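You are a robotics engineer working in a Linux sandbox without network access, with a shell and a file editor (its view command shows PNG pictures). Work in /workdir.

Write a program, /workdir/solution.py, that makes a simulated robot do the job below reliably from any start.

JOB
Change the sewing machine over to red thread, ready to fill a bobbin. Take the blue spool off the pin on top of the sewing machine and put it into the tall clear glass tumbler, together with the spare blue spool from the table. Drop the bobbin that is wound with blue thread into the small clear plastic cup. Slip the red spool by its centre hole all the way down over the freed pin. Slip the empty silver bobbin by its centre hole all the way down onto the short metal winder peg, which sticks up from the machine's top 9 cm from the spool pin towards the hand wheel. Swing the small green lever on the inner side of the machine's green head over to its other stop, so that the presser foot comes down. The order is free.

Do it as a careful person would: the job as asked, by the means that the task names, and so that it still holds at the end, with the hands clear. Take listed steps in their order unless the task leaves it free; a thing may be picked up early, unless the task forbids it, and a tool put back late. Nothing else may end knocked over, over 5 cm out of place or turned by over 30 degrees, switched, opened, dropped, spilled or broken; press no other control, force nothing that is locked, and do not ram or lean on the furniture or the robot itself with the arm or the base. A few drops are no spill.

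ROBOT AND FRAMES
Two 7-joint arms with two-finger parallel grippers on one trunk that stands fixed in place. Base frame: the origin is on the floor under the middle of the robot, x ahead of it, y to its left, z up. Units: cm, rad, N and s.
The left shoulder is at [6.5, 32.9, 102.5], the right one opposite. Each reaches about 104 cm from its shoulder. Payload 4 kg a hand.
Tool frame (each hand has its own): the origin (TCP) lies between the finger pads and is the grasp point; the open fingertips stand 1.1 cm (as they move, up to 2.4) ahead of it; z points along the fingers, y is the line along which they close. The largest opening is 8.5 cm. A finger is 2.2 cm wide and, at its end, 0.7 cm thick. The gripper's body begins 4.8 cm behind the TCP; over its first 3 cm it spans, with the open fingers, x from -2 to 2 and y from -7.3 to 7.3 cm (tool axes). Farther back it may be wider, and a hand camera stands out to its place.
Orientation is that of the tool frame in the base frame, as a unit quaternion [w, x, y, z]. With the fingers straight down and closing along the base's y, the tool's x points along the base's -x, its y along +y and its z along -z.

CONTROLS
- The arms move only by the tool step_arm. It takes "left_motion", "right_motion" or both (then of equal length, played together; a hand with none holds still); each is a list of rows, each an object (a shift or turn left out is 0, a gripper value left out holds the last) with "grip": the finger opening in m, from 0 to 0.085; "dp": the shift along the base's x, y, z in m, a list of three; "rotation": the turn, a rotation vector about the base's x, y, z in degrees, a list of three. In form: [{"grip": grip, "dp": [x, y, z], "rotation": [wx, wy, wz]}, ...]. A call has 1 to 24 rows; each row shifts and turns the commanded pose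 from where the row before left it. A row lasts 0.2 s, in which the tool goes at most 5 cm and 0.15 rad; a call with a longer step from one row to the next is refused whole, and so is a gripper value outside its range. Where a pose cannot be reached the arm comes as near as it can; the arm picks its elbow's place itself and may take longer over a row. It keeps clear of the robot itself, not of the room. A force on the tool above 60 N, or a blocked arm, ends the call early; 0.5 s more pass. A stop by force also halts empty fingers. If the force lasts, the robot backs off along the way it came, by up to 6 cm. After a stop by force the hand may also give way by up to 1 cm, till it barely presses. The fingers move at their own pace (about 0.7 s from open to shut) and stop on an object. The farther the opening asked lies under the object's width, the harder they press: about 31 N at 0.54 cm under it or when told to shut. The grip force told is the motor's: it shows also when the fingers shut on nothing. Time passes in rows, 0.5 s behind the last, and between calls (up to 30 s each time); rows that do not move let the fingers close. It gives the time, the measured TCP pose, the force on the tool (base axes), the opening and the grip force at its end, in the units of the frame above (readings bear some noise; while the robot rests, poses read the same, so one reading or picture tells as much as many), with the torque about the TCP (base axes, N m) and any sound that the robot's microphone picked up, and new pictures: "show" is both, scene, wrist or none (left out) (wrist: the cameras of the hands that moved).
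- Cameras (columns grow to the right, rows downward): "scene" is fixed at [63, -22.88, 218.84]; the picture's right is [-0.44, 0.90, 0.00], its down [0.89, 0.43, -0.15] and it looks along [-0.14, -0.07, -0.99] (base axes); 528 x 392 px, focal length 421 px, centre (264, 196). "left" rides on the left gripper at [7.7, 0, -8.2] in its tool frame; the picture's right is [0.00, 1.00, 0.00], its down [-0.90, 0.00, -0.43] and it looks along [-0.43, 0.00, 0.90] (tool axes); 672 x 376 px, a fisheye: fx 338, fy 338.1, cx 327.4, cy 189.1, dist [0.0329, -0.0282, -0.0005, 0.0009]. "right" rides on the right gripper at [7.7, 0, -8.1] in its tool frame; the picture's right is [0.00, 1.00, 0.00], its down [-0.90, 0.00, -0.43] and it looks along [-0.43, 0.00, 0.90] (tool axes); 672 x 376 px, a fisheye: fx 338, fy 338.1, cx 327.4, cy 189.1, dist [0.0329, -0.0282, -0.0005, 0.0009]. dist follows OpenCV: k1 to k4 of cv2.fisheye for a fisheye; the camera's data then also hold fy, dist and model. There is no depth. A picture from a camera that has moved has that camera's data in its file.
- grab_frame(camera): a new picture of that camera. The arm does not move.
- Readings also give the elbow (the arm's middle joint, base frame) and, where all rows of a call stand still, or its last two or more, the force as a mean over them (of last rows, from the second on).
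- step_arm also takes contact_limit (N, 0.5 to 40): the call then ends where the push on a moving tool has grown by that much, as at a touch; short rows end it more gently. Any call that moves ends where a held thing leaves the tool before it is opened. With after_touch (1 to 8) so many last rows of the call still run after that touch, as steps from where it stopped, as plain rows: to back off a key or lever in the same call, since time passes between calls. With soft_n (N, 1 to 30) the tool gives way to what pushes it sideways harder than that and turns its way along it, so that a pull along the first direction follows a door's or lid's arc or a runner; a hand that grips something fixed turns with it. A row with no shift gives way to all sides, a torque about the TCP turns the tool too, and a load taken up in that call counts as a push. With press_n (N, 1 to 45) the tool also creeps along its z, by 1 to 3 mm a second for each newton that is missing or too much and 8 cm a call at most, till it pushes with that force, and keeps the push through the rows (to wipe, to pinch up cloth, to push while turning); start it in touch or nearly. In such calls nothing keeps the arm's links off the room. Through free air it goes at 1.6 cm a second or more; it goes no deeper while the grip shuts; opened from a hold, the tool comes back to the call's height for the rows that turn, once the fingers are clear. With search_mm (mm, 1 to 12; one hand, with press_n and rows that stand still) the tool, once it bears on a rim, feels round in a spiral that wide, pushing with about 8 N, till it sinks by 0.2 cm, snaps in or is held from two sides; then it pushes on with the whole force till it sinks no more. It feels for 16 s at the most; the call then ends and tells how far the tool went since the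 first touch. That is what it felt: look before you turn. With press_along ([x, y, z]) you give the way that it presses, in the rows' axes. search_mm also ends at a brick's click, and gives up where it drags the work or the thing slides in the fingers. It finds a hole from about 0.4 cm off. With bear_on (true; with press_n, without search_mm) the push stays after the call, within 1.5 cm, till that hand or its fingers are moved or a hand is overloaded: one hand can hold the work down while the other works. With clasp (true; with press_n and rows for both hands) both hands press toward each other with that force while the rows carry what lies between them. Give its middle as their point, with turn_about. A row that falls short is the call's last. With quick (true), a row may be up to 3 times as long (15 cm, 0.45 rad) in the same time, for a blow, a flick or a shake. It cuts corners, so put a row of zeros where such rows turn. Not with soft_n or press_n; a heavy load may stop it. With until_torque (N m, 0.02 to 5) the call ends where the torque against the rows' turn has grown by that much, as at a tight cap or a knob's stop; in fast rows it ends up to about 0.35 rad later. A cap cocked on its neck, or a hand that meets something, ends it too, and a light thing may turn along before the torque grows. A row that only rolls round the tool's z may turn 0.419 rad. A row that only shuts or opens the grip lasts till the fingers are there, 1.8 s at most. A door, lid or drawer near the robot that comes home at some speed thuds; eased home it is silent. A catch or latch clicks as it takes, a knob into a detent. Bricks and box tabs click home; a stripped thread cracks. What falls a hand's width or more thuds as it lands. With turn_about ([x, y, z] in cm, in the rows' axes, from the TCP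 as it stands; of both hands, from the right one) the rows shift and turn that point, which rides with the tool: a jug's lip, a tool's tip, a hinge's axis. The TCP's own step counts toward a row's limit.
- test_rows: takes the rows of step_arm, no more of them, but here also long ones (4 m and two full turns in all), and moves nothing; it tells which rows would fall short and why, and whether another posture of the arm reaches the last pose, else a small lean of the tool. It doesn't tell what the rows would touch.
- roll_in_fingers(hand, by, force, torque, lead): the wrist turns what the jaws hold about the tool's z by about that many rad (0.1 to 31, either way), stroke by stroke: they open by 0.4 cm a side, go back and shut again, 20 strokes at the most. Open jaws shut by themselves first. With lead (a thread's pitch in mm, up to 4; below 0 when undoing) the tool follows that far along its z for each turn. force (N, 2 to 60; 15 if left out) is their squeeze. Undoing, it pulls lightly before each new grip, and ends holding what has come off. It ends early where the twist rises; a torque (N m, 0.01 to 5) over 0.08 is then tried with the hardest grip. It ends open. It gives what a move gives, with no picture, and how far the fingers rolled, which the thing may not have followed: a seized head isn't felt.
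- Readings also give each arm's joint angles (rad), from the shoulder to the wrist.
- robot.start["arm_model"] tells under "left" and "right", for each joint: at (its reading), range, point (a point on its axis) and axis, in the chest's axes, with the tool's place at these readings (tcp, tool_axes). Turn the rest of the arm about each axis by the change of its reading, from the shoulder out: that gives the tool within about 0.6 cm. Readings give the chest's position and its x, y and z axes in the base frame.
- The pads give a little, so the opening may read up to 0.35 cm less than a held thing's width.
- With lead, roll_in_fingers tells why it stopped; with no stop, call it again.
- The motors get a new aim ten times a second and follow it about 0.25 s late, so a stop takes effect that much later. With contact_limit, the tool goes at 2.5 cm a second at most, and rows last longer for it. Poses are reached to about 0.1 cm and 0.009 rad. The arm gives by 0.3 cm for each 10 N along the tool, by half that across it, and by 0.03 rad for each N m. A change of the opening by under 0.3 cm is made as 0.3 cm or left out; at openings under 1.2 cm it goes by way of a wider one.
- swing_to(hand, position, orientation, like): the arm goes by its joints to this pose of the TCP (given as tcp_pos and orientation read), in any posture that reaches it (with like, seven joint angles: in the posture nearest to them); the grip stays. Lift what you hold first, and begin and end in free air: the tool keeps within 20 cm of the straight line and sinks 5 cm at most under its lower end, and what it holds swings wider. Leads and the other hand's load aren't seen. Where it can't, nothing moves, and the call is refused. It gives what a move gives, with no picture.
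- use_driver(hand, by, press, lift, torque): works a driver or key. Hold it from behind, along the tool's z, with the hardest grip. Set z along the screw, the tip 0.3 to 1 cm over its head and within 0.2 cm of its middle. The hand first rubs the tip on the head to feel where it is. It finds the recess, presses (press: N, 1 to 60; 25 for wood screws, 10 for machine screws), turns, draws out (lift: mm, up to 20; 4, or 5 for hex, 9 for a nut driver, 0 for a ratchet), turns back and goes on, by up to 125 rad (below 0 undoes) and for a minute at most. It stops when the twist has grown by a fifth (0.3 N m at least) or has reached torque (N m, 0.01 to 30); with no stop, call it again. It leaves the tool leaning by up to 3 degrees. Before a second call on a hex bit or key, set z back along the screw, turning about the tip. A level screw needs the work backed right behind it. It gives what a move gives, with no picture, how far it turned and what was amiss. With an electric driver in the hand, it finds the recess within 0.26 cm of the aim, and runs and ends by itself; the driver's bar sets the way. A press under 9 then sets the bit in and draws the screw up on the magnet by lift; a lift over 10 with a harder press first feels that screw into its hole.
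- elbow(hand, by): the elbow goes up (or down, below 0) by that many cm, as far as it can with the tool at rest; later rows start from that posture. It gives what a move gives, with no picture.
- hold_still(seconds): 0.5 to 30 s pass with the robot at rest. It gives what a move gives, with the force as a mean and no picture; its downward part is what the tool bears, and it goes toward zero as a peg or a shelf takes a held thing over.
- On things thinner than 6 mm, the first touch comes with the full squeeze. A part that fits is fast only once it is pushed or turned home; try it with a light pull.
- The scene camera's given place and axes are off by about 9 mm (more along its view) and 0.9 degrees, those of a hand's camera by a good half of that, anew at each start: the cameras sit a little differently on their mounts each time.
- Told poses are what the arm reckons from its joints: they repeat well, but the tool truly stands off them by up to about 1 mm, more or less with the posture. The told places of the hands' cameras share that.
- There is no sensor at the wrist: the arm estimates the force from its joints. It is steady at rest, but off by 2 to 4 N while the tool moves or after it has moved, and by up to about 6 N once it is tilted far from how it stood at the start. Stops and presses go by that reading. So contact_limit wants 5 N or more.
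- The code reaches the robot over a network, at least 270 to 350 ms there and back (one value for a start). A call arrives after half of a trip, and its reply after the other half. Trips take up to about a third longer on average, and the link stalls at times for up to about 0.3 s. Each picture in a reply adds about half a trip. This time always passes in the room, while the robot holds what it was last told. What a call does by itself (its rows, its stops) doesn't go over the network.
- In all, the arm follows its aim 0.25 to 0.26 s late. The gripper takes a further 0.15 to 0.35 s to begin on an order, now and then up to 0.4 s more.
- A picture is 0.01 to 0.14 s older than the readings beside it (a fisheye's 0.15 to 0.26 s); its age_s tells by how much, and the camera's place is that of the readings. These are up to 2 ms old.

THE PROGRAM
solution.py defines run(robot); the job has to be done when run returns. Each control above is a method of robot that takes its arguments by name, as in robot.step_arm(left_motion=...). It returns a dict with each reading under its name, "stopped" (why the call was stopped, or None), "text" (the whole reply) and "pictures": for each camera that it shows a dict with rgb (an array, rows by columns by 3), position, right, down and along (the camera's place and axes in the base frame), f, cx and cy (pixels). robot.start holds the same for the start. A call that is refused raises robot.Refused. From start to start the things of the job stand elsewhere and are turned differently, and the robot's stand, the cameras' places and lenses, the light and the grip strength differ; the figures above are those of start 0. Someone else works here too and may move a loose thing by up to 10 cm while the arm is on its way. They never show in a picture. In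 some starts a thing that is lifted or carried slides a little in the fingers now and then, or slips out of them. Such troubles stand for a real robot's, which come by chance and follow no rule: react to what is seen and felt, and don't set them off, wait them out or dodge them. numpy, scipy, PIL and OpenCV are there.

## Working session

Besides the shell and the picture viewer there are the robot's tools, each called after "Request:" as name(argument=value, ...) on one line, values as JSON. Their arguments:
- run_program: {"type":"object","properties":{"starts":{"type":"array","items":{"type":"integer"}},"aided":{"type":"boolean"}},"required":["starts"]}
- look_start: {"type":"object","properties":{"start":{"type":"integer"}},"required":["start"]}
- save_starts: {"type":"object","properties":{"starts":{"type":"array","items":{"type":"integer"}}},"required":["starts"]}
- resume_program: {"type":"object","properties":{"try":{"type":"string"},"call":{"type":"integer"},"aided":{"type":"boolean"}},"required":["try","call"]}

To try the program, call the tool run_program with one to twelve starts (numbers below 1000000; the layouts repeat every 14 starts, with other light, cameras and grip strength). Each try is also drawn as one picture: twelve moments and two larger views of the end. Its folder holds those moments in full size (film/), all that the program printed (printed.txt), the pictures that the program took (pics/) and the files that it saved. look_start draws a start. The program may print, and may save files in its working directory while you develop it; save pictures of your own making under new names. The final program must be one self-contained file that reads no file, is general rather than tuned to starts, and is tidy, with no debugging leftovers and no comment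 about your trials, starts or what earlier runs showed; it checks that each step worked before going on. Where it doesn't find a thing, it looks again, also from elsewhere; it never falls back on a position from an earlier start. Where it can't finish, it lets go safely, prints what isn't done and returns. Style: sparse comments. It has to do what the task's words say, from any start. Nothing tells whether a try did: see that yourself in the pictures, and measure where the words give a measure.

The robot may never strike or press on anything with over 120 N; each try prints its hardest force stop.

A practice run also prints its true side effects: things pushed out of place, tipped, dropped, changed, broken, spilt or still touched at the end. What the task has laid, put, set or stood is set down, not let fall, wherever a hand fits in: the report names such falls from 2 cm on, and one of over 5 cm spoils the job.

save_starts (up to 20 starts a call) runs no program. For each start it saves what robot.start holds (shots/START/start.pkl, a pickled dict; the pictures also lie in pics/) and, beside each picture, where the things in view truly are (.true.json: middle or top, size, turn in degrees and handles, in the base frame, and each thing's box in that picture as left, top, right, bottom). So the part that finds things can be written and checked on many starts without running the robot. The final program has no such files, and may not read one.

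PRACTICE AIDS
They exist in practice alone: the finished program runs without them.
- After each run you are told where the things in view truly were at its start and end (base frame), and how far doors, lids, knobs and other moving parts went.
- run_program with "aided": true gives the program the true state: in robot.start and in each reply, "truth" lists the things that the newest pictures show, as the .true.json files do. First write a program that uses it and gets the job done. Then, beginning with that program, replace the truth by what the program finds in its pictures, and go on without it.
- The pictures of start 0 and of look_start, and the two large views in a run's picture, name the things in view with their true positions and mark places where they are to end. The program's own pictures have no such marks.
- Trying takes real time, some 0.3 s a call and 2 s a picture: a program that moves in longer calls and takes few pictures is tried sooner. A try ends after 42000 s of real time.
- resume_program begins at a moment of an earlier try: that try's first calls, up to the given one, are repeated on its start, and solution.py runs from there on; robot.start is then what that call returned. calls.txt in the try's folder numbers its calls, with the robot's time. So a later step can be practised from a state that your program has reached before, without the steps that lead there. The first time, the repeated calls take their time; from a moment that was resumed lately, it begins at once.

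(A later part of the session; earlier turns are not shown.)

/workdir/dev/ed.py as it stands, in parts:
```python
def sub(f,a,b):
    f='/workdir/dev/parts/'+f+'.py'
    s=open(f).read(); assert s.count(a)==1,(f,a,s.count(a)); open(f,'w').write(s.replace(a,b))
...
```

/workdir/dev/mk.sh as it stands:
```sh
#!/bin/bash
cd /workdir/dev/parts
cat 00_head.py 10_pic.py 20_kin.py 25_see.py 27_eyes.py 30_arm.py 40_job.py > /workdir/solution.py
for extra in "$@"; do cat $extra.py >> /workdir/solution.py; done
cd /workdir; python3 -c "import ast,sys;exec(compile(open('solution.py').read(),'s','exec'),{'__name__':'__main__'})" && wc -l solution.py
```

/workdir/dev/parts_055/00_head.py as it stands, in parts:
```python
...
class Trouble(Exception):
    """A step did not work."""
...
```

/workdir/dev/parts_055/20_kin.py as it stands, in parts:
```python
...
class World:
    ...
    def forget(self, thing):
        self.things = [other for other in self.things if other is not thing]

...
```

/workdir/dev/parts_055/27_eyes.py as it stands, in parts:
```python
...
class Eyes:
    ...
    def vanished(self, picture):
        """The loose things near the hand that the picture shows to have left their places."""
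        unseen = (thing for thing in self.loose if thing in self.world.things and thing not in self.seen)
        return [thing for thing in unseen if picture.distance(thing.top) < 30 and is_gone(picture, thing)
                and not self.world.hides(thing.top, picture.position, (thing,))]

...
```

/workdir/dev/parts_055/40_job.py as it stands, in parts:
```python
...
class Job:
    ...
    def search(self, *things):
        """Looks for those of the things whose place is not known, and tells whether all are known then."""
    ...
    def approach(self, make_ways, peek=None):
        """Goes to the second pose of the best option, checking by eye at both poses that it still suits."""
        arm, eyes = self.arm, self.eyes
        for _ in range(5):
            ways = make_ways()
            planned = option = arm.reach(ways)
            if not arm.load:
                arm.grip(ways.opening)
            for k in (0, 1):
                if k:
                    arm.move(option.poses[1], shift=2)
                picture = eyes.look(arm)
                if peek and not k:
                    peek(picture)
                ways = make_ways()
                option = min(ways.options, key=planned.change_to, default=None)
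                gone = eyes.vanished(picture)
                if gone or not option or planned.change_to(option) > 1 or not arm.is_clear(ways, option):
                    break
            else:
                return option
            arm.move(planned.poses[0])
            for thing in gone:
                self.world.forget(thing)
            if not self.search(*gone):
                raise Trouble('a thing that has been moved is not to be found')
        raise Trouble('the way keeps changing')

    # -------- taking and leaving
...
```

```bash
cd /workdir/dev; sed -n 420,710p parts/40_job.py; grep -n "def is_gone" -A14 parts/25_see.py; cat m4.py; cat rep.sh
```

```text
    def can_pick(self, thing, grasps):
        return any(arm.plans(picking(self.world, thing, grasp)) for grasp, arm in product(grasps, self.arms))

    def make_room(self, thing, grasps):
        """Draws aside a vessel that keeps the hand from the thing."""
        world = self.world
        for distance, vessel in product((4, 7, 11), (self.cup, self.tumbler)):
            if vessel not in world.things or not self.would_free(thing, grasps, vessel, vessel.centre - 50 * UP):
                continue
            for azimuth in AZIMUTHS[::2]:
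                goal, beyond = (vessel.centre + (distance + more) * heading(azimuth) for more in (0, 0.7))
                if (world.is_free(vessel, beyond) and any(arm.plans(drawing(vessel, beyond)) for arm in self.arms)
                        and all(self.would_free(thing, grasps, vessel, place) for place in (goal, beyond))):
                    self.homes.setdefault(vessel, vessel.centre)
                    self.draw(vessel, beyond)
                    return
        raise NoWay(f'the {thing.kind.name} is out of reach')

    def would_free(self, thing, grasps, vessel, place):
        home, vessel.centre = vessel.centre, place
        freed = self.can_pick(thing, grasps)
        vessel.centre = home
        return freed

    def draw(self, vessel, goal):
        self.use(self.best_arm(drawing(vessel, goal)))
        arm = self.arm
        self.circle(vessel.centre)
        _, above, at, end, clear = self.approach(lambda: drawing(vessel, goal)).poses
        if arm.feel(above, at):
            raise Trouble(f'the hand met the {vessel.kind.name}')
        arm.grip(0)
        arm.move(raised(at, 0.8), raised(end, 0.8), raised(end, 0.2), shift=0.6)
        arm.grip(1.8)
        self.world.place(vessel, Thing(vessel.kind, goal))
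        arm.move(clear, shift=1.5)
        if not self.verify(vessel, 22, lambda _: vessel in self.eyes.seen) or np.linalg.norm(vessel.centre - goal) > 2:
            raise Trouble(f'the {vessel.kind.name} did not come along')

    def put_back(self):
        for vessel, home in list(self.homes.items()):
            self.locate(vessel)
            if np.linalg.norm(vessel.centre - home) > 2:
                self.draw(vessel, home)
            del self.homes[vessel]

    def free_spots(self, arm):
        """Roomy spots on the table, those handiest for the arm first."""
        world = self.world
        local = level_grid(np.arange(-12, 39, 2.0), np.arange(18, 34, 2.0), TABLE_Z).reshape(-1, 3)
        spots, room = world.to_base(local), box_gap(local + 7 * UP, list(MACHINE_BOXES.values())) - 2
        for thing in world.things:
            if thing.centre[2] < TRAVEL_Z:
                room = np.minimum(room, np.linalg.norm((spots - thing.centre)[:, :2], axis=1) - thing.spread)
        cost = 0.15 * np.abs(np.linalg.norm((spots - arm.chain.shoulder)[:, :2], axis=1) - 52) - np.minimum(room, 9)
        chosen = []
        for k in np.argsort(cost):
            if room[k] > 4 and all(np.linalg.norm(spots[k] - spot) > 5 for spot in chosen):
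                chosen.append(spots[k])
        return chosen[:8]

    def pick(self, thing, arm, grasp):
        self.use(arm)
        self.circle(thing.centre)
        _, hover, out, at, lifted = self.approach(lambda: picking(self.world, thing, grasp)).poses
        if not arm.feel(hover, out, at) or np.linalg.norm(arm.pose[0] - at[0]) < 0.45:
            arm.grip(0)
        load = grasp.load(thing.kind)
        if not 0.8 < arm.opening / load.grip_width < 1.1:
            arm.grip(load.grip_width + 1.2)
            if thing in self.eyes.loose:
                self.world.forget(thing)
            raise Trouble(f'the fingers missed the {thing.kind.name}')
        self.held, arm.load = thing, load
        self.world.forget(thing)
        self.eyes.ignore(thing)
        self.eyes.fit_load(self.eyes.take(arm), arm)
        arm.move(out, lifted, shift=1.5)

    def release(self):
        thing, arm = self.held, self.arm
        there = arm.load.carried_by(*arm.pose)
        thing.centre, thing.axis, thing.track = there.centre, there.axis, []
        self.held = arm.load = None
        return thing

    def let_go(self, opening):
        self.arm.ease()
        self.arm.grip(max(opening, self.arm.opening + 0.35))
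        return self.release()

    def lose(self, thing):
        self.world.forget(thing)
        self.eyes.ignore(thing)
        self.eyes.loose.append(thing)

    def set_down(self, spot):
        arm, kind = self.arm, self.held.kind
        clear, _, at = self.approach(lambda: setting_down(arm.load, spot)).poses
        arm.move(raised(at, 0.8), shift=1)
        arm.creep(at[0] - UP, 0.15, 0.25)
        thing = self.let_go(arm.load.grip_width + 1.0)
        spot, stands = np.r_[thing.centre[:2], TABLE_Z], thing.axis[2] > 0.5
        self.world.place(thing, standing_on(kind, spot) if stands else lying_on(kind, spot, azimuth_of(thing.axis)))
        self.eyes.loose.append(thing)
        arm.move(clear, shift=2)

    # -------- the steps

    def stow(self, spool):
        self.locate(self.tumbler)
        if self.search(spool):
            self.lower_spool(spool)
        if not self.is_stowed(self.eyes.look(self.arm)) and not self.verify(self.tumbler, 10, self.is_stowed):
            self.lose(spool)
            raise Trouble('the spool is not in the tumbler')
        self.eyes.ignore(spool)
        self.stowed += 1

    def lower_spool(self, spool):
        tumbler = self.tumbler
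        grasps = tip_grasps(-0.65, FIRST_LEAN) if self.taken is None else tip_grasps(0.65, 0)
        self.fetch(spool, grasps, lambda load: stowing(load, tumbler, self.taken))
        arm = self.arm
        peek, above, at = self.approach(lambda: stowing(arm.load, tumbler, self.taken), self.count_spools).poses
        place = tumbler.centre
        inside = raised(above, TUMBLER_FLOOR + 5.7 - arm.load.carried_by(*above).foot[2])
        if arm.feel(above, inside):
            raise Trouble('the spool met the tumbler')
        self.check_unmoved(tumbler, place)
        if self.taken is None or self.pass_neighbour(inside[0]):
            arm.creep(at[0], 0.3, 0.5)
        self.let_go(3.3)
        arm.move(above, peek, shift=1.5)

    def is_stowed(self, picture):
        """Whether one more spool stands in the tumbler, or else shows its thread there."""
        count = self.count_spools(picture)
        return count > self.stowed if count else share_of(picture, floor_of(self.tumbler, 2), 2, 0.15) > 0.1

    def count_spools(self, picture):
        """Counts the spools that stand in the tumbler, and notes where a single one stands."""
        spools = self.eyes.inside(picture, self.tumbler, BLUE_SPOOL, TUMBLER_FLOOR)
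        if len(spools) == 1:
            self.taken = (spools[0].centre - self.tumbler.centre) * [1, 1, 0]
        return len(spools)

    def pass_neighbour(self, start):
        """Lowers the held spool past the top of the one in the tumbler, out where the glass is wider."""
        arm = self.arm
        foot = (arm.load.carried_by(start, arm.aim[1]).foot - self.tumbler.centre) * [1, 1, 0]
        wide = 3.25 - np.linalg.norm(foot - self.taken)
        for more in (0, 0.15, 0.3):
            out = start + np.clip(wide + more, more, 0.3 + more / 2) * unit(foot)
            arm.press(np.r_[arm.aim[0][:2], start[2]], out)
            if not arm.creep(out - 1.4 * UP, 0.2, 0.3):
                return not arm.creep(start - 2.4 * UP, 0.4, 0.5)
        return False

    def check_unmoved(self, vessel, place):
        picture = self.eyes.look(self.arm)
        if np.linalg.norm(vessel.centre - place) > 1.2 or is_gone(picture, vessel):
            raise Trouble(f'the {vessel.kind.name} has been moved')

    def verify(self, thing, slant, test):
        """Tests pictures of the thing from up to three sides."""
        facing = azimuth_of(self.arm.aim[1][:, 0])
        return any(test(self.view(thing.centre, 25, slant, facing + rad(aside))) for aside in (0, 70, -70))

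    def drop_bobbin(self):
        cup, bobbin = self.cup, self.wound
        self.locate(cup)
        if self.search(bobbin):
            self.fetch(bobbin, firm_grasps(BLUE_BOBBIN, (25, 10, 35, 45, 50, 54, 58)), partial(dropping, cup=cup))
            arm = self.arm
            peek, above, at = self.approach(lambda: dropping(arm.load, cup)).poses
            place = cup.centre
            if arm.feel(above, at):
                raise Trouble('the hand met the cup')
            self.check_unmoved(cup, place)
            self.let_go(2.5)
            arm.move(above, peek, shift=1.5)
        if not self.verify(cup, 22, partial(holds_bobbin, cup=cup)):
            self.lose(bobbin)
            raise Trouble('the bobbin is not in the cup')
        self.eyes.ignore(bobbin)

    def mount_spool(self):
        if np.linalg.norm((self.used.centre - self.pin.centre)[:2]) < 1.5:
            raise Trouble('the pin is not free')
        self.thread(self.red, self.pin, PIN_TOP, clearance=0.09)

    def mount_bobbin(self):
        self.thread(self.empty, self.peg, PEG_TOP, clearance=0.04)

    def thread(self, reel, seat, top, clearance):
        """Slips a reel over a pin, and pushes harder while it is not all the way down."""
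        eyes = self.eyes
        self.fetch(reel, firm_grasps(reel.kind, (45, 30, 15, 56)), partial(threading, seat=seat, top=top))
        arm = self.arm
        eyes.ignore(seat)
        eyes.fixed.append(seat)
        beside, above, at = self.approach(lambda: threading(arm.load, seat, top)).poses
        arm.move(above)
        self.find_hole(at[0] + (top - seat.top[2]) * UP, clearance)
        for give in (0.5, 0.7, 0.7, 0.7):
            arm.creep(np.r_[arm.aim[0][:2], at[0][2] - 4], give, 0.4)
            eyes.fit_load(eyes.take(arm), arm, proof=0.03)
            if arm.load.carried_by(*arm.pose).foot[2] < seat.top[2] + 0.15:
                break
        if arm.load.carried_by(*arm.pose).foot[2] > top - 0.8:
            raise Trouble(f'the {reel.kind.name} does not go over the {seat.kind.name}')
        self.let_go(2 * reel.kind.radius + 0.5)
        eyes.ignore(seat)
        self.world.place(reel, standing_on(reel.kind, np.r_[reel.foot[:2], seat.top[2]]))
        arm.move(raised(above, 0.5), raised(beside, 0.5), shift=2)
        if not self.verify(reel, 45, partial(self.is_seated, reel=reel, seat=seat)):
            if reel not in eyes.fixed:
                self.lose(reel)
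            raise Trouble(f'the {reel.kind.name} is not down on the {seat.kind.name}')
        eyes.ignore(reel)

    def is_seated(self, picture, reel, seat):
        found, fit = settle(picture, reel, [*sliding(0.08), [0, 0, 1.2, 0, 0, 0]])
        if fit < reel.least_fit:
            return False
        if found.foot[2] < seat.top[2] + 0.4:
            return True
        self.world.place(reel, found)
        self.eyes.fixed.append(reel)
        return False

    def find_hole(self, entry, clearance):
        """Taps the reel on the pin's tip, each time where its hole most likely is, till it sinks."""
        arm = self.arm
        grid = level_grid(*[np.arange(-0.6, 0.61, 0.02)] * 2, 0)
        away = np.linalg.norm(grid, axis=-1)
        prior = np.exp(-0.5 * (away[..., None] / [0.06, 0.14, 0.3]) ** 2) @ [1, 0.06, 0.004]
        spot = np.array([clearance + 0.13, 0, 0])
        arm.press(entry + spot + 0.7 * UP, shift=0.5)
        firm = arm.reading('wrist_force')[2] + 6
        if not arm.creep(entry + spot - 0.9 * UP, 0.25, 0.15):
            return
        low, high = arm.aim[0][2], arm.pose[0][2] + 0.5
        taps, bias = [arm.pose[0] - entry], np.zeros(3)
        for _ in range(40):
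            sunk = [tap[2] < np.percentile(taps, 80, axis=0)[2] - 0.07 for tap in taps]
            if sunk[-1]:
                return
            belief = prior.copy()
            for tap, went_in in zip(taps, sunk):
                near = np.exp(-(np.linalg.norm((grid - tap)[..., :2], axis=-1) / clearance) ** 4)
                belief *= near + 0.02 if went_in else 1 - 0.9 * near
            bias += 0.4 * (taps[-1] - spot) * [1, 1, 0]
            spot = grid.reshape(-1, 3)[ndimage.gaussian_filter(belief, 35 * clearance).argmax()]
            if arm.reading('wrist_force')[2] < firm:
                low = max(low - 0.06, high - 1.15)
            here, there = arm.aim[0][:2], (entry + spot - bias)[:2]
            arm.press(*np.repeat([np.r_[here, high], np.r_[there, high], np.r_[there, low]], 2, 0), shift=0.3)
            taps.append(arm.pose[0] - entry)
        raise Trouble('the hole was not found')

    def lower_foot(self):
        ways = lever_pushing(self.world)
        self.use(self.best_arm(ways))
        arm = self.arm
        self.circle(self.pin.centre + 3 * UP)
        clear, above, *arc = arm.reach(ways).poses
        arm.grip(0)
        arm.move(above)
        if not arm.feel(*arc, limit=35):
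            arm.creep(arc[-1][0] - 2.5 * UP, 0.3, 0.2)
        arm.ease()
        arm.move(raised(arm.aim, 0.6), (arm.aim[0] + 0.6 * UP - 4 * clear[1][:, 2], clear[1]), clear, shift=2)
        arm.grip(4)
        if not lever_is_down(self.eyes.take(arm), self.world):
            raise Trouble('the lever is not down')


def run(robot):
    for step in Job(robot).work():
        print('Not done:', step)
219:def is_gone(picture, thing):
220-    """Whether enough of the thing's place is in view to tell that it is not there."""
221-    return picture.shows(outline(thing, picture.position)[0]).mean() > 0.18 and 0 < fit_in_place(picture, thing) < 0.35
222-
223-
224-def tints(picture, points):
225-    """Colours in which shadows count little."""
226-    colours = picture.colours(points)
227-    return colours - 0.75 * colours.mean(-1, keepdims=True)
228-
229-
230-def is_alone(picture, thing):
231-    """Whether the ground all round the thing is of one colour."""
232-    ring = thing.centre + 2.2 * thing.kind.radius * np.array([heading(a) for a in AZIMUTHS])
233-    shown, ground = picture.shows(ring), tints(picture, ring)
import os; os.environ['OMP_NUM_THREADS']=os.environ['OPENBLAS_NUM_THREADS']='1'
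from lib import *
from multiprocessing import Pool
S=build(*ALL)
def one(f):
    out=[]; L=runlog(f)['log']
    for k,e in enumerate(L):
        if not e['tag'].endswith('approach'): continue
        P,W,a=picture(S,e)
        for t in W.things:
            d=np.linalg.norm(t.top-e['pose'][0])
            if t.centre[2]<100 and d<22 and not W.hides(t.top,P.position,(t,)):
                sh=P.shows(S.outline(t,P.position)[0]).mean()
                if sh>0.18: out.append((f.split('/')[-2],k,t.kind.name,round(d),round(sh,2),round(S.fit_in_place(P,t),2)))
    return out
if __name__=='__main__':
    R=sum(Pool(2).map(one,sorted(sum((glob.glob(f'../runs/{g}_start*/log.pkl') for g in sys.argv[1:]),[]))),[])
    print(len(R))
    for r in sorted(R,key=lambda r:r[-1])[:40]: print(r)
#!/bin/bash
# rep.sh RUN : short report
for d in $(ls -d /workdir/runs/$1_start* | sort -V); do echo "== $(basename $d) $(grep -o 'end t.*' $d/trace.txt) taps $(grep -c ' tap ' $d/trace.txt)"; grep -n "EMULATED\|TUCKED\|Trouble\|Not done\|MOVED\|STOPPED\|CRASH\|REFUSED\|SOUND\|^lose\|^shift_aside\|Error" $d/trace.txt | cut -c1-200 | head -${2:-14}; done
```

```bash
cd /workdir/dev; cat parts/00_head.py; grep -n "def place\|def forget" -A12 parts/20_kin.py; cat parts/90_dev.py
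```

```text
"""Change the sewing machine over to red thread. Lengths are in cm, angles in rad.

Places are given in the base frame, or in the machine frame: its origin is on the floor under the
spool pin, x runs toward the green head, y toward the operator and z up.
"""
from contextlib import suppress
from dataclasses import dataclass, field, replace
from functools import partial
from itertools import product

import cv2
import numpy as np
from scipy import ndimage
from scipy.optimize import least_squares
from scipy.spatial.transform import Rotation

rad = np.radians
UP = np.array([0.0, 0.0, 1.0])
AZIMUTHS = rad(np.arange(0, 360, 15))
CAMERA_PLACE = np.array([7.7, 0, -8.2])

TABLE_Z, TRAVEL_Z = 80.0, 90.0
TABLE_AREA = (-27, 62, 5, 41)
LEVELS = [(TABLE_Z, (-27, 62, -26, 41)), (87.5, (-16, 35, -7, 20)), (109.0, (-15, 23, -4, 9))]
OUT_OF_THE_WAY = [(-16, 20, 82), (6, 10, 89), (4, 2, 111), (42, 6, 82), (4, -16, 82)]
TABLE_BOX, WALL_BOX = (-28, 125, -28, 40, 60, TABLE_Z), (-28, 200, -28, -27, 0, 300)
MACHINE_BOXES = {
    'bed': (-16, 23.5, -6.5, 10.5, 80, 87.5),
    'tray': (8, 34, -7, 19, 86.4, 87.5),
    'front leg': (31.7, 33.3, 16.8, 18.4, 80, 87),
    'back leg': (31.7, 33.3, -6.4, -4.8, 80, 87),
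    'column': (-16, -3.5, -5.5, 9.7, 80, 108.6),
    'arm': (-14, 22, -3, 7.3, 101, 109),
    'head': (13.6, 23, -3.5, 8.4, 95, 108.6),
    'wheel': (-19, -16, -2.7, 6.7, 97.8, 107.2),
    'controls': (-13.5, -7, 9, 12.3, 88.5, 101.5),
    'button': (17.5, 20.5, 8, 9.8, 97, 100),
    'slider': (-6, -4.4, 4.2, 5.8, 109, 110.5),
    'post': (-11.5, -10.5, 1.5, 2.5, 109, 110.3),
    'guide': (16, 17.3, -0.6, 0.6, 109, 110.6),
    'lever': (12, 13.1, 5.5, 11.3, 94, 99.4),
    'pin': (-0.3, 0.3, -0.3, 0.3, 109, 113.5),
    'peg': (-8.8, -8.2, 1.7, 2.3, 109, 111.3),
}
ROOM_BOXES = [TABLE_BOX, (-200, 200, -60, -27, 0, 300), (-20, 200, -60, -21, 124, 300),
              (-26, -14, -28, -5, 80, 105), (72, 125, -28, 40, 80, 125), (-23, -21, 31, 33, 80, 82.2)]
ROBOT_BOXES = [(-11, 16, -47, 47, 0, 75), (-10, -2, -4, 4, 0, 250)]
TRAY_FRONT, TRAY_EDGE, TRAY_UNDERSIDE = 19.0, 87.0, 86.5
TRAY_HUE = np.array([-0.19, 0, -0.11])
PIN_FOOT, PIN_TOP = np.array([0, 0, 109.1]), 113.5
PEG_FOOT, PEG_TOP = np.array([-8.5, 2, 109.4]), 111.25
SLIDER_TOP = np.array([-5.2, 4.9, 110.4])
LEVER_PIVOT, LEVER_LENGTH, LEVER_RADIUS = np.array([12.55, 6, 97]), 5.25, 0.45
LEVER_UP, LEVER_DOWN = rad(20.5), rad(-29.5)


@dataclass(frozen=True)
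class Kind:
    """A round thing. Reels have a hole and a core between two flanges; a vessel's rim shows dark or bright."""
    name: str
    radius: float
    height: float
    least_fit: float
    least_fit_lying: float = 0.58
    hole: float = 0.0
    core: float = 0.0
    flange: float = 0.0
    rim: float = 0.0
    rim_shade: int = 0


RED_SPOOL = Kind('red spool', 1.55, 5.0, 0.5, hole=0.38, core=1.36, flange=0.2)
BLUE_SPOOL = replace(RED_SPOOL, name='blue spool')
BLUE_BOBBIN = Kind('blue bobbin', 1.05, 1.15, 0.5, hole=0.32, core=0.9, flange=0.1)
EMPTY_BOBBIN = replace(BLUE_BOBBIN, name='empty bobbin', core=0.42, least_fit_lying=0.45)
TUMBLER = Kind('tumbler', 4.0, 9.2, 0.4, rim=3.82, rim_shade=-1)
CUP = Kind('cup', 3.0, 5.2, 0.5, rim=2.9, rim_shade=1)
FELT = Kind('spool pin', 1.75, 0.1, 0.5)
WINDER = Kind('winder peg', 0.85, 0.4, 0.4, flange=0.4)
TUMBLER_FLOOR, TUMBLER_INSIDE = 81.2, ([81.5, 89.2], [3.17, 3.63])
FIRST_LEAN = rad(8)


class Trouble(Exception):
    """A step did not work."""


class NoWay(Trouble):
    """No clear way leads there."""


def unit(v):
    return v / (np.linalg.norm(v, axis=-1, keepdims=True) + 1e-12)


def heading(azimuth):
    return np.array([np.cos(azimuth), np.sin(azimuth), 0.0])


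def azimuth_of(v):
    return np.arctan2(v[1], v[0])


def turn(vector):
    return Rotation.from_rotvec(vector).as_matrix()


def turn_between(a, b):
    return Rotation.from_matrix(b @ np.swapaxes(a, -1, -2)).as_rotvec()


def tool_axes(azimuth, tilt):
    """Fingers tilted from straight down toward the azimuth, with the camera on top."""
    x = np.cos(tilt) * heading(azimuth) + np.sin(tilt) * UP
    z = np.sin(tilt) * heading(azimuth) - np.cos(tilt) * UP
    return np.column_stack([x, np.cross(z, x), z])
217:    def forget(self, thing):
218-        self.things = [other for other in self.things if other is not thing]
219-
220:    def place(self, thing, found):
221-        self.forget(thing)
222-        self.things.append(thing)
223-        thing.centre, thing.axis, thing.track = found.centre, found.axis, []
224-
225-    def gap(self, points, skip=()):
226-        boxes = ROOM_BOXES + [box for name, box in MACHINE_BOXES.items() if name not in skip]
227-        gap = box_gap(self.to_machine(points), boxes) - self.doubt
228-        low = points[..., 2] < 125
229-        near, rest = points[low], gap[low]
230-        for thing in self.things:
231-            if thing not in skip:
232-                rest = np.minimum(rest, thing.gap(near))


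# ---------------------------------------------------------------- DEV LOGGING
import pickle, time, traceback, sys as _sys
np.set_printoptions(precision=2, suppress=True, linewidth=200)
LOG, JOB = [], []
_trace_file, _print = open('trace.txt', 'w', buffering=1), print
def print(*a):
    _print(*a, file=_trace_file)
    if str(a[0]).startswith(('Not done', 'CRASH')): _print(*a)
NAMES = {4.0: 'tumbler', 3.0: 'dosing cup', 1.55: 'thread spool', 1.05: 'bobbin', 1.75: 'spool pin', 0.85: 'bobbin winder'}


def _true(T, thing):
    c = [t for t in T or [] if t['name'] == NAMES[thing.kind.radius]]
    return min(c, key=lambda t: np.linalg.norm(np.array(t.get('centre', t.get('top'))) - thing.centre), default=None)


def _frame(self, camera):
    r = self.robot.grab_frame(camera=camera)
    job = JOB[0]
    names = [f.name for f in traceback.extract_stack()[:-1] if f.name not in ('take', 'look', '_look', 'wrapped', '<lambda>', '<genexpr>', 'attempt', 'work')]
    pic = dict(r['pictures'][camera]); pic['png'] = cv2.imencode('.png', pic.pop('rgb'))[1]
    arm = job.arm
    state = lambda t: (t.kind.name, None if t.centre is None else t.centre.copy(), t.axis.copy())
    LOG.append(dict(tag='.'.join(names[-3:]), side=camera, pic=pic, truth=r.get('truth'), t=self.last['t'], pose=arm and arm.pose, opening=arm and arm.opening,
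                    load=arm and arm.load and state(arm.load), mounts=job.eyes.mounts.copy(), origin=job.world.origin, yaw=job.world.yaw,
                    things=[state(t) for t in job.world.things + job.eyes.fixed]))
    return r['pictures'][camera]
Link.frame = _frame


def _report(arm, things):
    T = LOG[-1]['truth']; out = []
    for t in things:
        u = _true(T, t)
        out.append(t.kind.name.replace(' ', '_') + ('' if not u else str((t.centre - np.array(u.get('centre', u.get('top'))))[:2])))
    return ' '.join(out)


_old_look = Eyes.look
def _look(self, arm):
    t0 = time.process_time(); before = {t: t.centre.copy() for t in self.world.things}
    picture = _old_look(self, arm)
    print(f"  [{len(LOG) - 1}] t{LOG[-1]['t']:.0f} {LOG[-1]['tag']} {arm.side[0]} cpu{time.process_time() - t0:.1f}:", _report(arm, self.seen), f'yaw {np.degrees(self.world.yaw) % 45:.1f}')
    for t, c in before.items():
        if np.linalg.norm(t.centre - c) > 1 and arm in self.calibrated: print('   MOVED', t.kind.name, t.centre - c)
    return picture
Eyes.look = _look

_old_fit = Eyes.fit_load
def _fit(self, picture, arm, **k):
    before = arm.load
    _old_fit(self, picture, arm, **k)
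    held = arm.load.carried_by(*arm.pose); u = _true(LOG[-1]['truth'], held)
    pitch = lambda l: np.degrees(np.arctan2(l.axis[0], -l.axis[2]))
    s = f'    load[{len(LOG) - 1}] {arm.load.centre} pitch {pitch(arm.load):.1f} change {arm.load.centre - before.centre} {pitch(arm.load) - pitch(before):.1f} op {arm.opening}'
    if u: s += f" err {held.centre - u['centre']} tilt {u['tilt']} believed {np.degrees(np.arccos(held.axis[2])):.0f}"
    print(s)
Eyes.fit_load = _fit


def _trace(cls, name, show=None):
    old = getattr(cls, name)
    def wrapped(self, *a, **k):
        t0 = time.process_time()
        if cls is Job and not show: print(f'{name}', *[x.kind.name if isinstance(x, Thing) else x.side if isinstance(x, Arm) else f'tilt{np.degrees(x.tilt):.0f}' if isinstance(x, Grasp) else JOB[0].world.to_machine(x) if isinstance(x, np.ndarray) and x.shape == (3,) else '' for x in a], 't', self.link.last['t'])
        r = old(self, *a, **k)
        if show: print('   ', name, show(self, a, r), f'cpu{time.process_time() - t0:.1f}')
        return r
    setattr(cls, name, wrapped)
for _n in 'survey stow drop_bobbin mount_spool mount_bobbin lower_foot pick set_down recover shift_aside find_hole lose draw'.split(): _trace(Job, _n)
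_trace(Job, 'choose', lambda s, a, r: ([(x.side[0], round(np.degrees(g.tilt))) for x, g in r[0]], r[1] and (r[1][0].side, round(np.degrees(r[1][1].tilt)))))
_trace(Job, 'count_spools', lambda s, a, r: (r, s.taken))
_trace(Job, 'pass_neighbour', lambda s, a, r: r)
_trace(Job, 'verify', lambda s, a, r: r)
_trace(Job, 'is_seated', lambda s, a, r: r)
_trace(Job, 'let_go', lambda s, a, r: (r.foot, s.arm.opening))
_trace(Arm, 'park', lambda s, a, r: s.side)
_trace(Arm, 'reach', lambda s, a, r: f"{s.side} az {(np.degrees(azimuth_of(s.aim[1][:, 0]) - s.world.yaw) + 180) % 360 - 180:.0f} q {s.q}")
_trace(Arm, 'creep', lambda s, a, r: f"{r} left {s.pose[0] - a[0]} lag {s.pose[0] - s.aim[0]} F {s.reading('wrist_force')}")
_trace(Arm, 'feel', lambda s, a, r: f"{r} left {s.pose[0] - a[-1][0]}")
_old_press = Arm.press
def _press(self, *a, **k):
    r = _old_press(self, *a, **k)
    f = _sys._getframe(1)
    if f.f_back.f_code.co_name == 'creep' and f.f_back.f_back.f_back.f_code.co_name == 'thread': print('      push', (self.load.carried_by(*self.pose).foot[2]).round(2), r - self.aim[0], self.reading('wrist_force'))
    if f.f_code.co_name == 'find_hole': print('      tap', r - f.f_locals['entry'], self.reading('wrist_force'))
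    return r
Arm.press = _press
_old_call = Link.call
def _call(self, control, **k):
    try: r = _old_call(self, control, **k)
    except NoWay as e: print('   REFUSED', e); raise
    if r['stopped']: print('   STOPPED', r['stopped'], 't', r['t'])
    for line in r['text'].split('\n'):
        if 'sound' in line or 'heard' in line: print('   SOUND', line, 't', r['t'])
    return r
Link.call = _call


def run(robot):
    JOB.append(Job(robot))
    try:
        for step in JOB[0].work(): print('Not done:', step)
    except Exception:
        print('CRASH', traceback.format_exc()[-500:])
    print('mounts', JOB[0].eyes.mounts / MOUNT_SPREAD, 'end t', JOB[0].link.last['t'])
    pickle.dump(dict(log=LOG[:130]), open('log.pkl', 'wb'))
```

```bash
cd /workdir/dev; cat ed.py; python3 - <<'E'
from ed import *
sub('40_job', """        arm, eyes = self.arm, self.eyes
        for _ in range(5):
            ways = make_ways()""", """        arm, eyes, stayed = self.arm, self.eyes, []
        for _ in range(5):
            ways = make_ways()""")
sub('40_job', """                gone = eyes.vanished(picture)
""", """                gone = [thing for thing in eyes.vanished(picture) if thing not in stayed]
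""")
sub('40_job', """            for thing in gone:
                self.world.forget(thing)
            if not self.search(*gone):
                raise Trouble('a thing that has been moved is not to be found')
        raise Trouble('the way keeps changing')
""", """            stayed += self.find_again(gone)
        raise Trouble('the way keeps changing')

    def find_again(self, things):
        \"\"\"Searches for things that seem to have gone, and returns those that turn out to have stayed.\"\"\"
        places = {thing: thing.centre for thing in things}
        for thing in things:
            self.world.forget(thing)
        if not self.search(*things):
            raise Trouble('a thing that has been moved is not to be found')
        return [thing for thing in things if np.linalg.norm(thing.centre - places[thing]) < 1]
""")
E
./mk.sh 90_dev; (time python3 m4.py 056 054 051) 2>&1 | tail -46
```

```text
def sub(f,a,b):
    f='/workdir/dev/parts/'+f+'.py'
    s=open(f).read(); assert s.count(a)==1,(f,a,s.count(a)); open(f,'w').write(s.replace(a,b))
def between(f,a,b,new):
    f='/workdir/dev/parts/'+f+'.py'
    s=open(f).read(); assert s.count(a)==1,(f,a,s.count(a)); i=s.index(a); j=s.index(b,i) if b else len(s); open(f,'w').write(s[:i]+new+s[j:])
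2106 solution.py
900
('051_start1023', 38, 'cup', 8, np.float64(0.54), 0.1)
('056_start1045', 25, 'red spool', 3, np.float64(1.0), 0.15)
('051_start1029', 10, 'blue spool', 4, np.float64(1.0), 0.16)
('051_start1030', 12, 'blue spool', 4, np.float64(1.0), 0.16)
('051_start1031', 11, 'blue spool', 4, np.float64(1.0), 0.19)
('056_start1046', 15, 'blue spool', 5, np.float64(1.0), 0.19)
('056_start1039', 48, 'cup', 8, np.float64(0.85), 0.21)
('056_start1039', 60, 'cup', 8, np.float64(0.85), 0.22)
('056_start1039', 63, 'cup', 8, np.float64(0.85), 0.22)
('056_start1039', 42, 'cup', 8, np.float64(0.85), 0.23)
('056_start1039', 45, 'cup', 8, np.float64(0.83), 0.23)
('056_start1039', 51, 'cup', 8, np.float64(0.85), 0.23)
('056_start1039', 54, 'cup', 8, np.float64(0.85), 0.23)
('056_start1039', 39, 'cup', 8, np.float64(0.85), 0.25)
('056_start1039', 66, 'cup', 7, np.float64(0.85), 0.25)
('056_start1039', 57, 'cup', 7, np.float64(0.85), 0.26)
('054_start1037', 35, 'tumbler', 8, np.float64(0.73), 0.39)
('056_start1039', 32, 'tumbler', 9, np.float64(0.77), 0.4)
('056_start1045', 35, 'tumbler', 9, np.float64(0.73), 0.45)
('056_start1042', 37, 'tumbler', 10, np.float64(0.71), 0.46)
('051_start1025', 32, 'tumbler', 9, np.float64(0.88), 0.48)
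('051_start1030', 12, 'tumbler', 12, np.float64(1.0), 0.48)
('056_start1043', 10, 'tumbler', 10, np.float64(1.0), 0.49)
('056_start1046', 17, 'empty bobbin', 22, np.float64(1.0), 0.49)
('056_start1041', 12, 'tumbler', 8, np.float64(0.71), 0.53)
('056_start1043', 31, 'tumbler', 12, np.float64(0.92), 0.53)
('054_start1036', 110, 'tumbler', 10, np.float64(0.69), 0.54)
('054_start1038', 10, 'tumbler', 12, np.float64(1.0), 0.57)
('056_start1041', 40, 'cup', 9, np.float64(1.0), 0.57)
('054_start1038', 74, 'tumbler', 12, np.float64(1.0), 0.58)
('051_start1029', 33, 'tumbler', 12, np.float64(1.0), 0.59)
('051_start1031', 28, 'tumbler', 9, np.float64(0.56), 0.59)
('051_start1030', 43, 'cup', 8, np.float64(1.0), 0.6)
('056_start1048', 32, 'tumbler', 12, np.float64(0.81), 0.6)
('051_start1027', 40, 'cup', 9, np.float64(1.0), 0.61)
('054_start1038', 70, 'tumbler', 16, np.float64(1.0), 0.61)
('056_start1039', 10, 'tumbler', 20, np.float64(1.0), 0.61)
('054_start1036', 12, 'tumbler', 12, np.float64(1.0), 0.62)
('054_start1038', 75, 'tumbler', 10, np.float64(0.52), 0.62)
('056_start1039', 31, 'tumbler', 14, np.float64(1.0), 0.62)

real	0m11.121s
user	0m18.303s
sys	0m0.864s
```

Request:
run_program(starts=[1039])

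```text
start 1039: the program ran to its end; ended at 443 s after 264 calls; force stops 0; side effects: none; picture: runs/058_start1039/film.png
truly, at the start (base frame, cm): thread spool middle [27.0, -87.0, 111.5], turned 90.0 degrees; tumbler middle [39.8, -59.8, 84.6], turned -176.0 degrees; thread spool middle [56.9, -56.0, 82.5], turned -73.0 degrees; bobbin middle [63.3, -66.1, 80.6], turned 96.0 degrees; dosing cup middle [65.4, -59.0, 82.6], turned 169.0 degrees; thread spool middle [19.8, -51.7, 82.5], turned 80.0 degrees; spool pin top [27.0, -87.0, 109.1], turned 180.0 degrees; bobbin middle [36.2, -52.8, 80.6], turned -55.0 degrees; bobbin winder top [18.5, -85.0, 109.4], turned 180.0 degrees; presser foot lever middle [39.7, -79.1, 97.7], turned to 50.0 degrees (shut 0.0, open 50.0); sewing machine speed dial middle [17.5, -76.9, 99.0], turned to 55.0 degrees (shut 0.0, open 110.0); sewing machine hand wheel middle [9.6, -85.0, 102.5], turned to -0.0 degrees (shut 0.0, open 360.0); bobbin winder slider middle [21.8, -82.1, 109.8], slid to 0.0 (shut 0.0, open 2.0); bobbin winder spindle middle [18.5, -85.0, 109.7], turned to 0.0 degrees (shut 0.0, open 360.0); sewing machine power switch middle [14.5, -76.9, 90.5], turned to -0.0 degrees (shut 0.0, open 50.0); thimble middle [5.0, -55.0, 81.0], turned 90.0 degrees
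truly, at the end (base frame, cm): thread spool middle [41.1, -60.8, 83.7], turned 129.0 degrees; tumbler middle [39.8, -59.8, 84.6], turned -176.0 degrees; thread spool middle [38.8, -58.8, 83.7], turned -28.0 degrees; bobbin middle [66.3, -59.0, 81.0], turned -69.0 degrees; dosing cup middle [65.4, -59.0, 82.6], turned 169.0 degrees; thread spool middle [27.0, -87.0, 111.5], turned 6.0 degrees; spool pin top [27.0, -87.0, 109.1], turned 180.0 degrees; bobbin middle [18.5, -85.0, 110.0], turned -59.0 degrees; bobbin winder top [18.5, -85.0, 109.4], turned 179.0 degrees; presser foot lever middle [39.7, -79.2, 96.0], turned to -0.0 degrees (shut 0.0, open 50.0); sewing machine speed dial middle [17.5, -76.9, 99.0], turned to 55.0 degrees (shut 0.0, open 110.0); sewing machine hand wheel middle [9.6, -85.0, 102.5], turned to 0.0 degrees (shut 0.0, open 360.0); bobbin winder slider middle [21.8, -82.1, 109.8], slid to 0.0 (shut 0.0, open 2.0); bobbin winder spindle middle [18.5, -85.0, 109.7], turned to -1.3 degrees (shut 0.0, open 360.0); sewing machine power switch middle [14.5, -76.9, 90.5], turned to -0.0 degrees (shut 0.0, open 50.0); thimble middle [5.0, -55.0, 81.0], turned 90.0 degrees
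truly, parts that move: presser foot lever turns from 0 (shut) to 50 (open) degrees: 50 at the start, -0 to 50 on the way, -0 at the end; sewing machine speed dial turns from 0 (shut) to 110 (open) degrees: 55 at the start, 55 to 55 on the way, 55 at the end; sewing machine hand wheel turns from 0 (shut) to 360 (open) degrees: -0 at the start, -0 to -0 on the way, 0 at the end; bobbin winder slider slides from 0 (shut) to 20 (open) mm: 0 at the start, 0 to 0 on the way, 0 at the end; bobbin winder spindle turns from 0 (shut) to 360 (open) degrees: 0 at the start, -1.3 to 0 on the way, -1.3 at the end; sewing machine power switch turns from 0 (shut) to 50 (open) degrees: -0 at the start, -0 to -0 on the way, -0 at the end; sewing machine run button slides from 0 (shut) to 3 (open) mm: -0 at the start, -0 to -0 on the way, -0 at the end; bobbin cover slides from 0 (shut) to 36 (open) mm: 0 at the start, 0 to 0 on the way, 0 at the end
```

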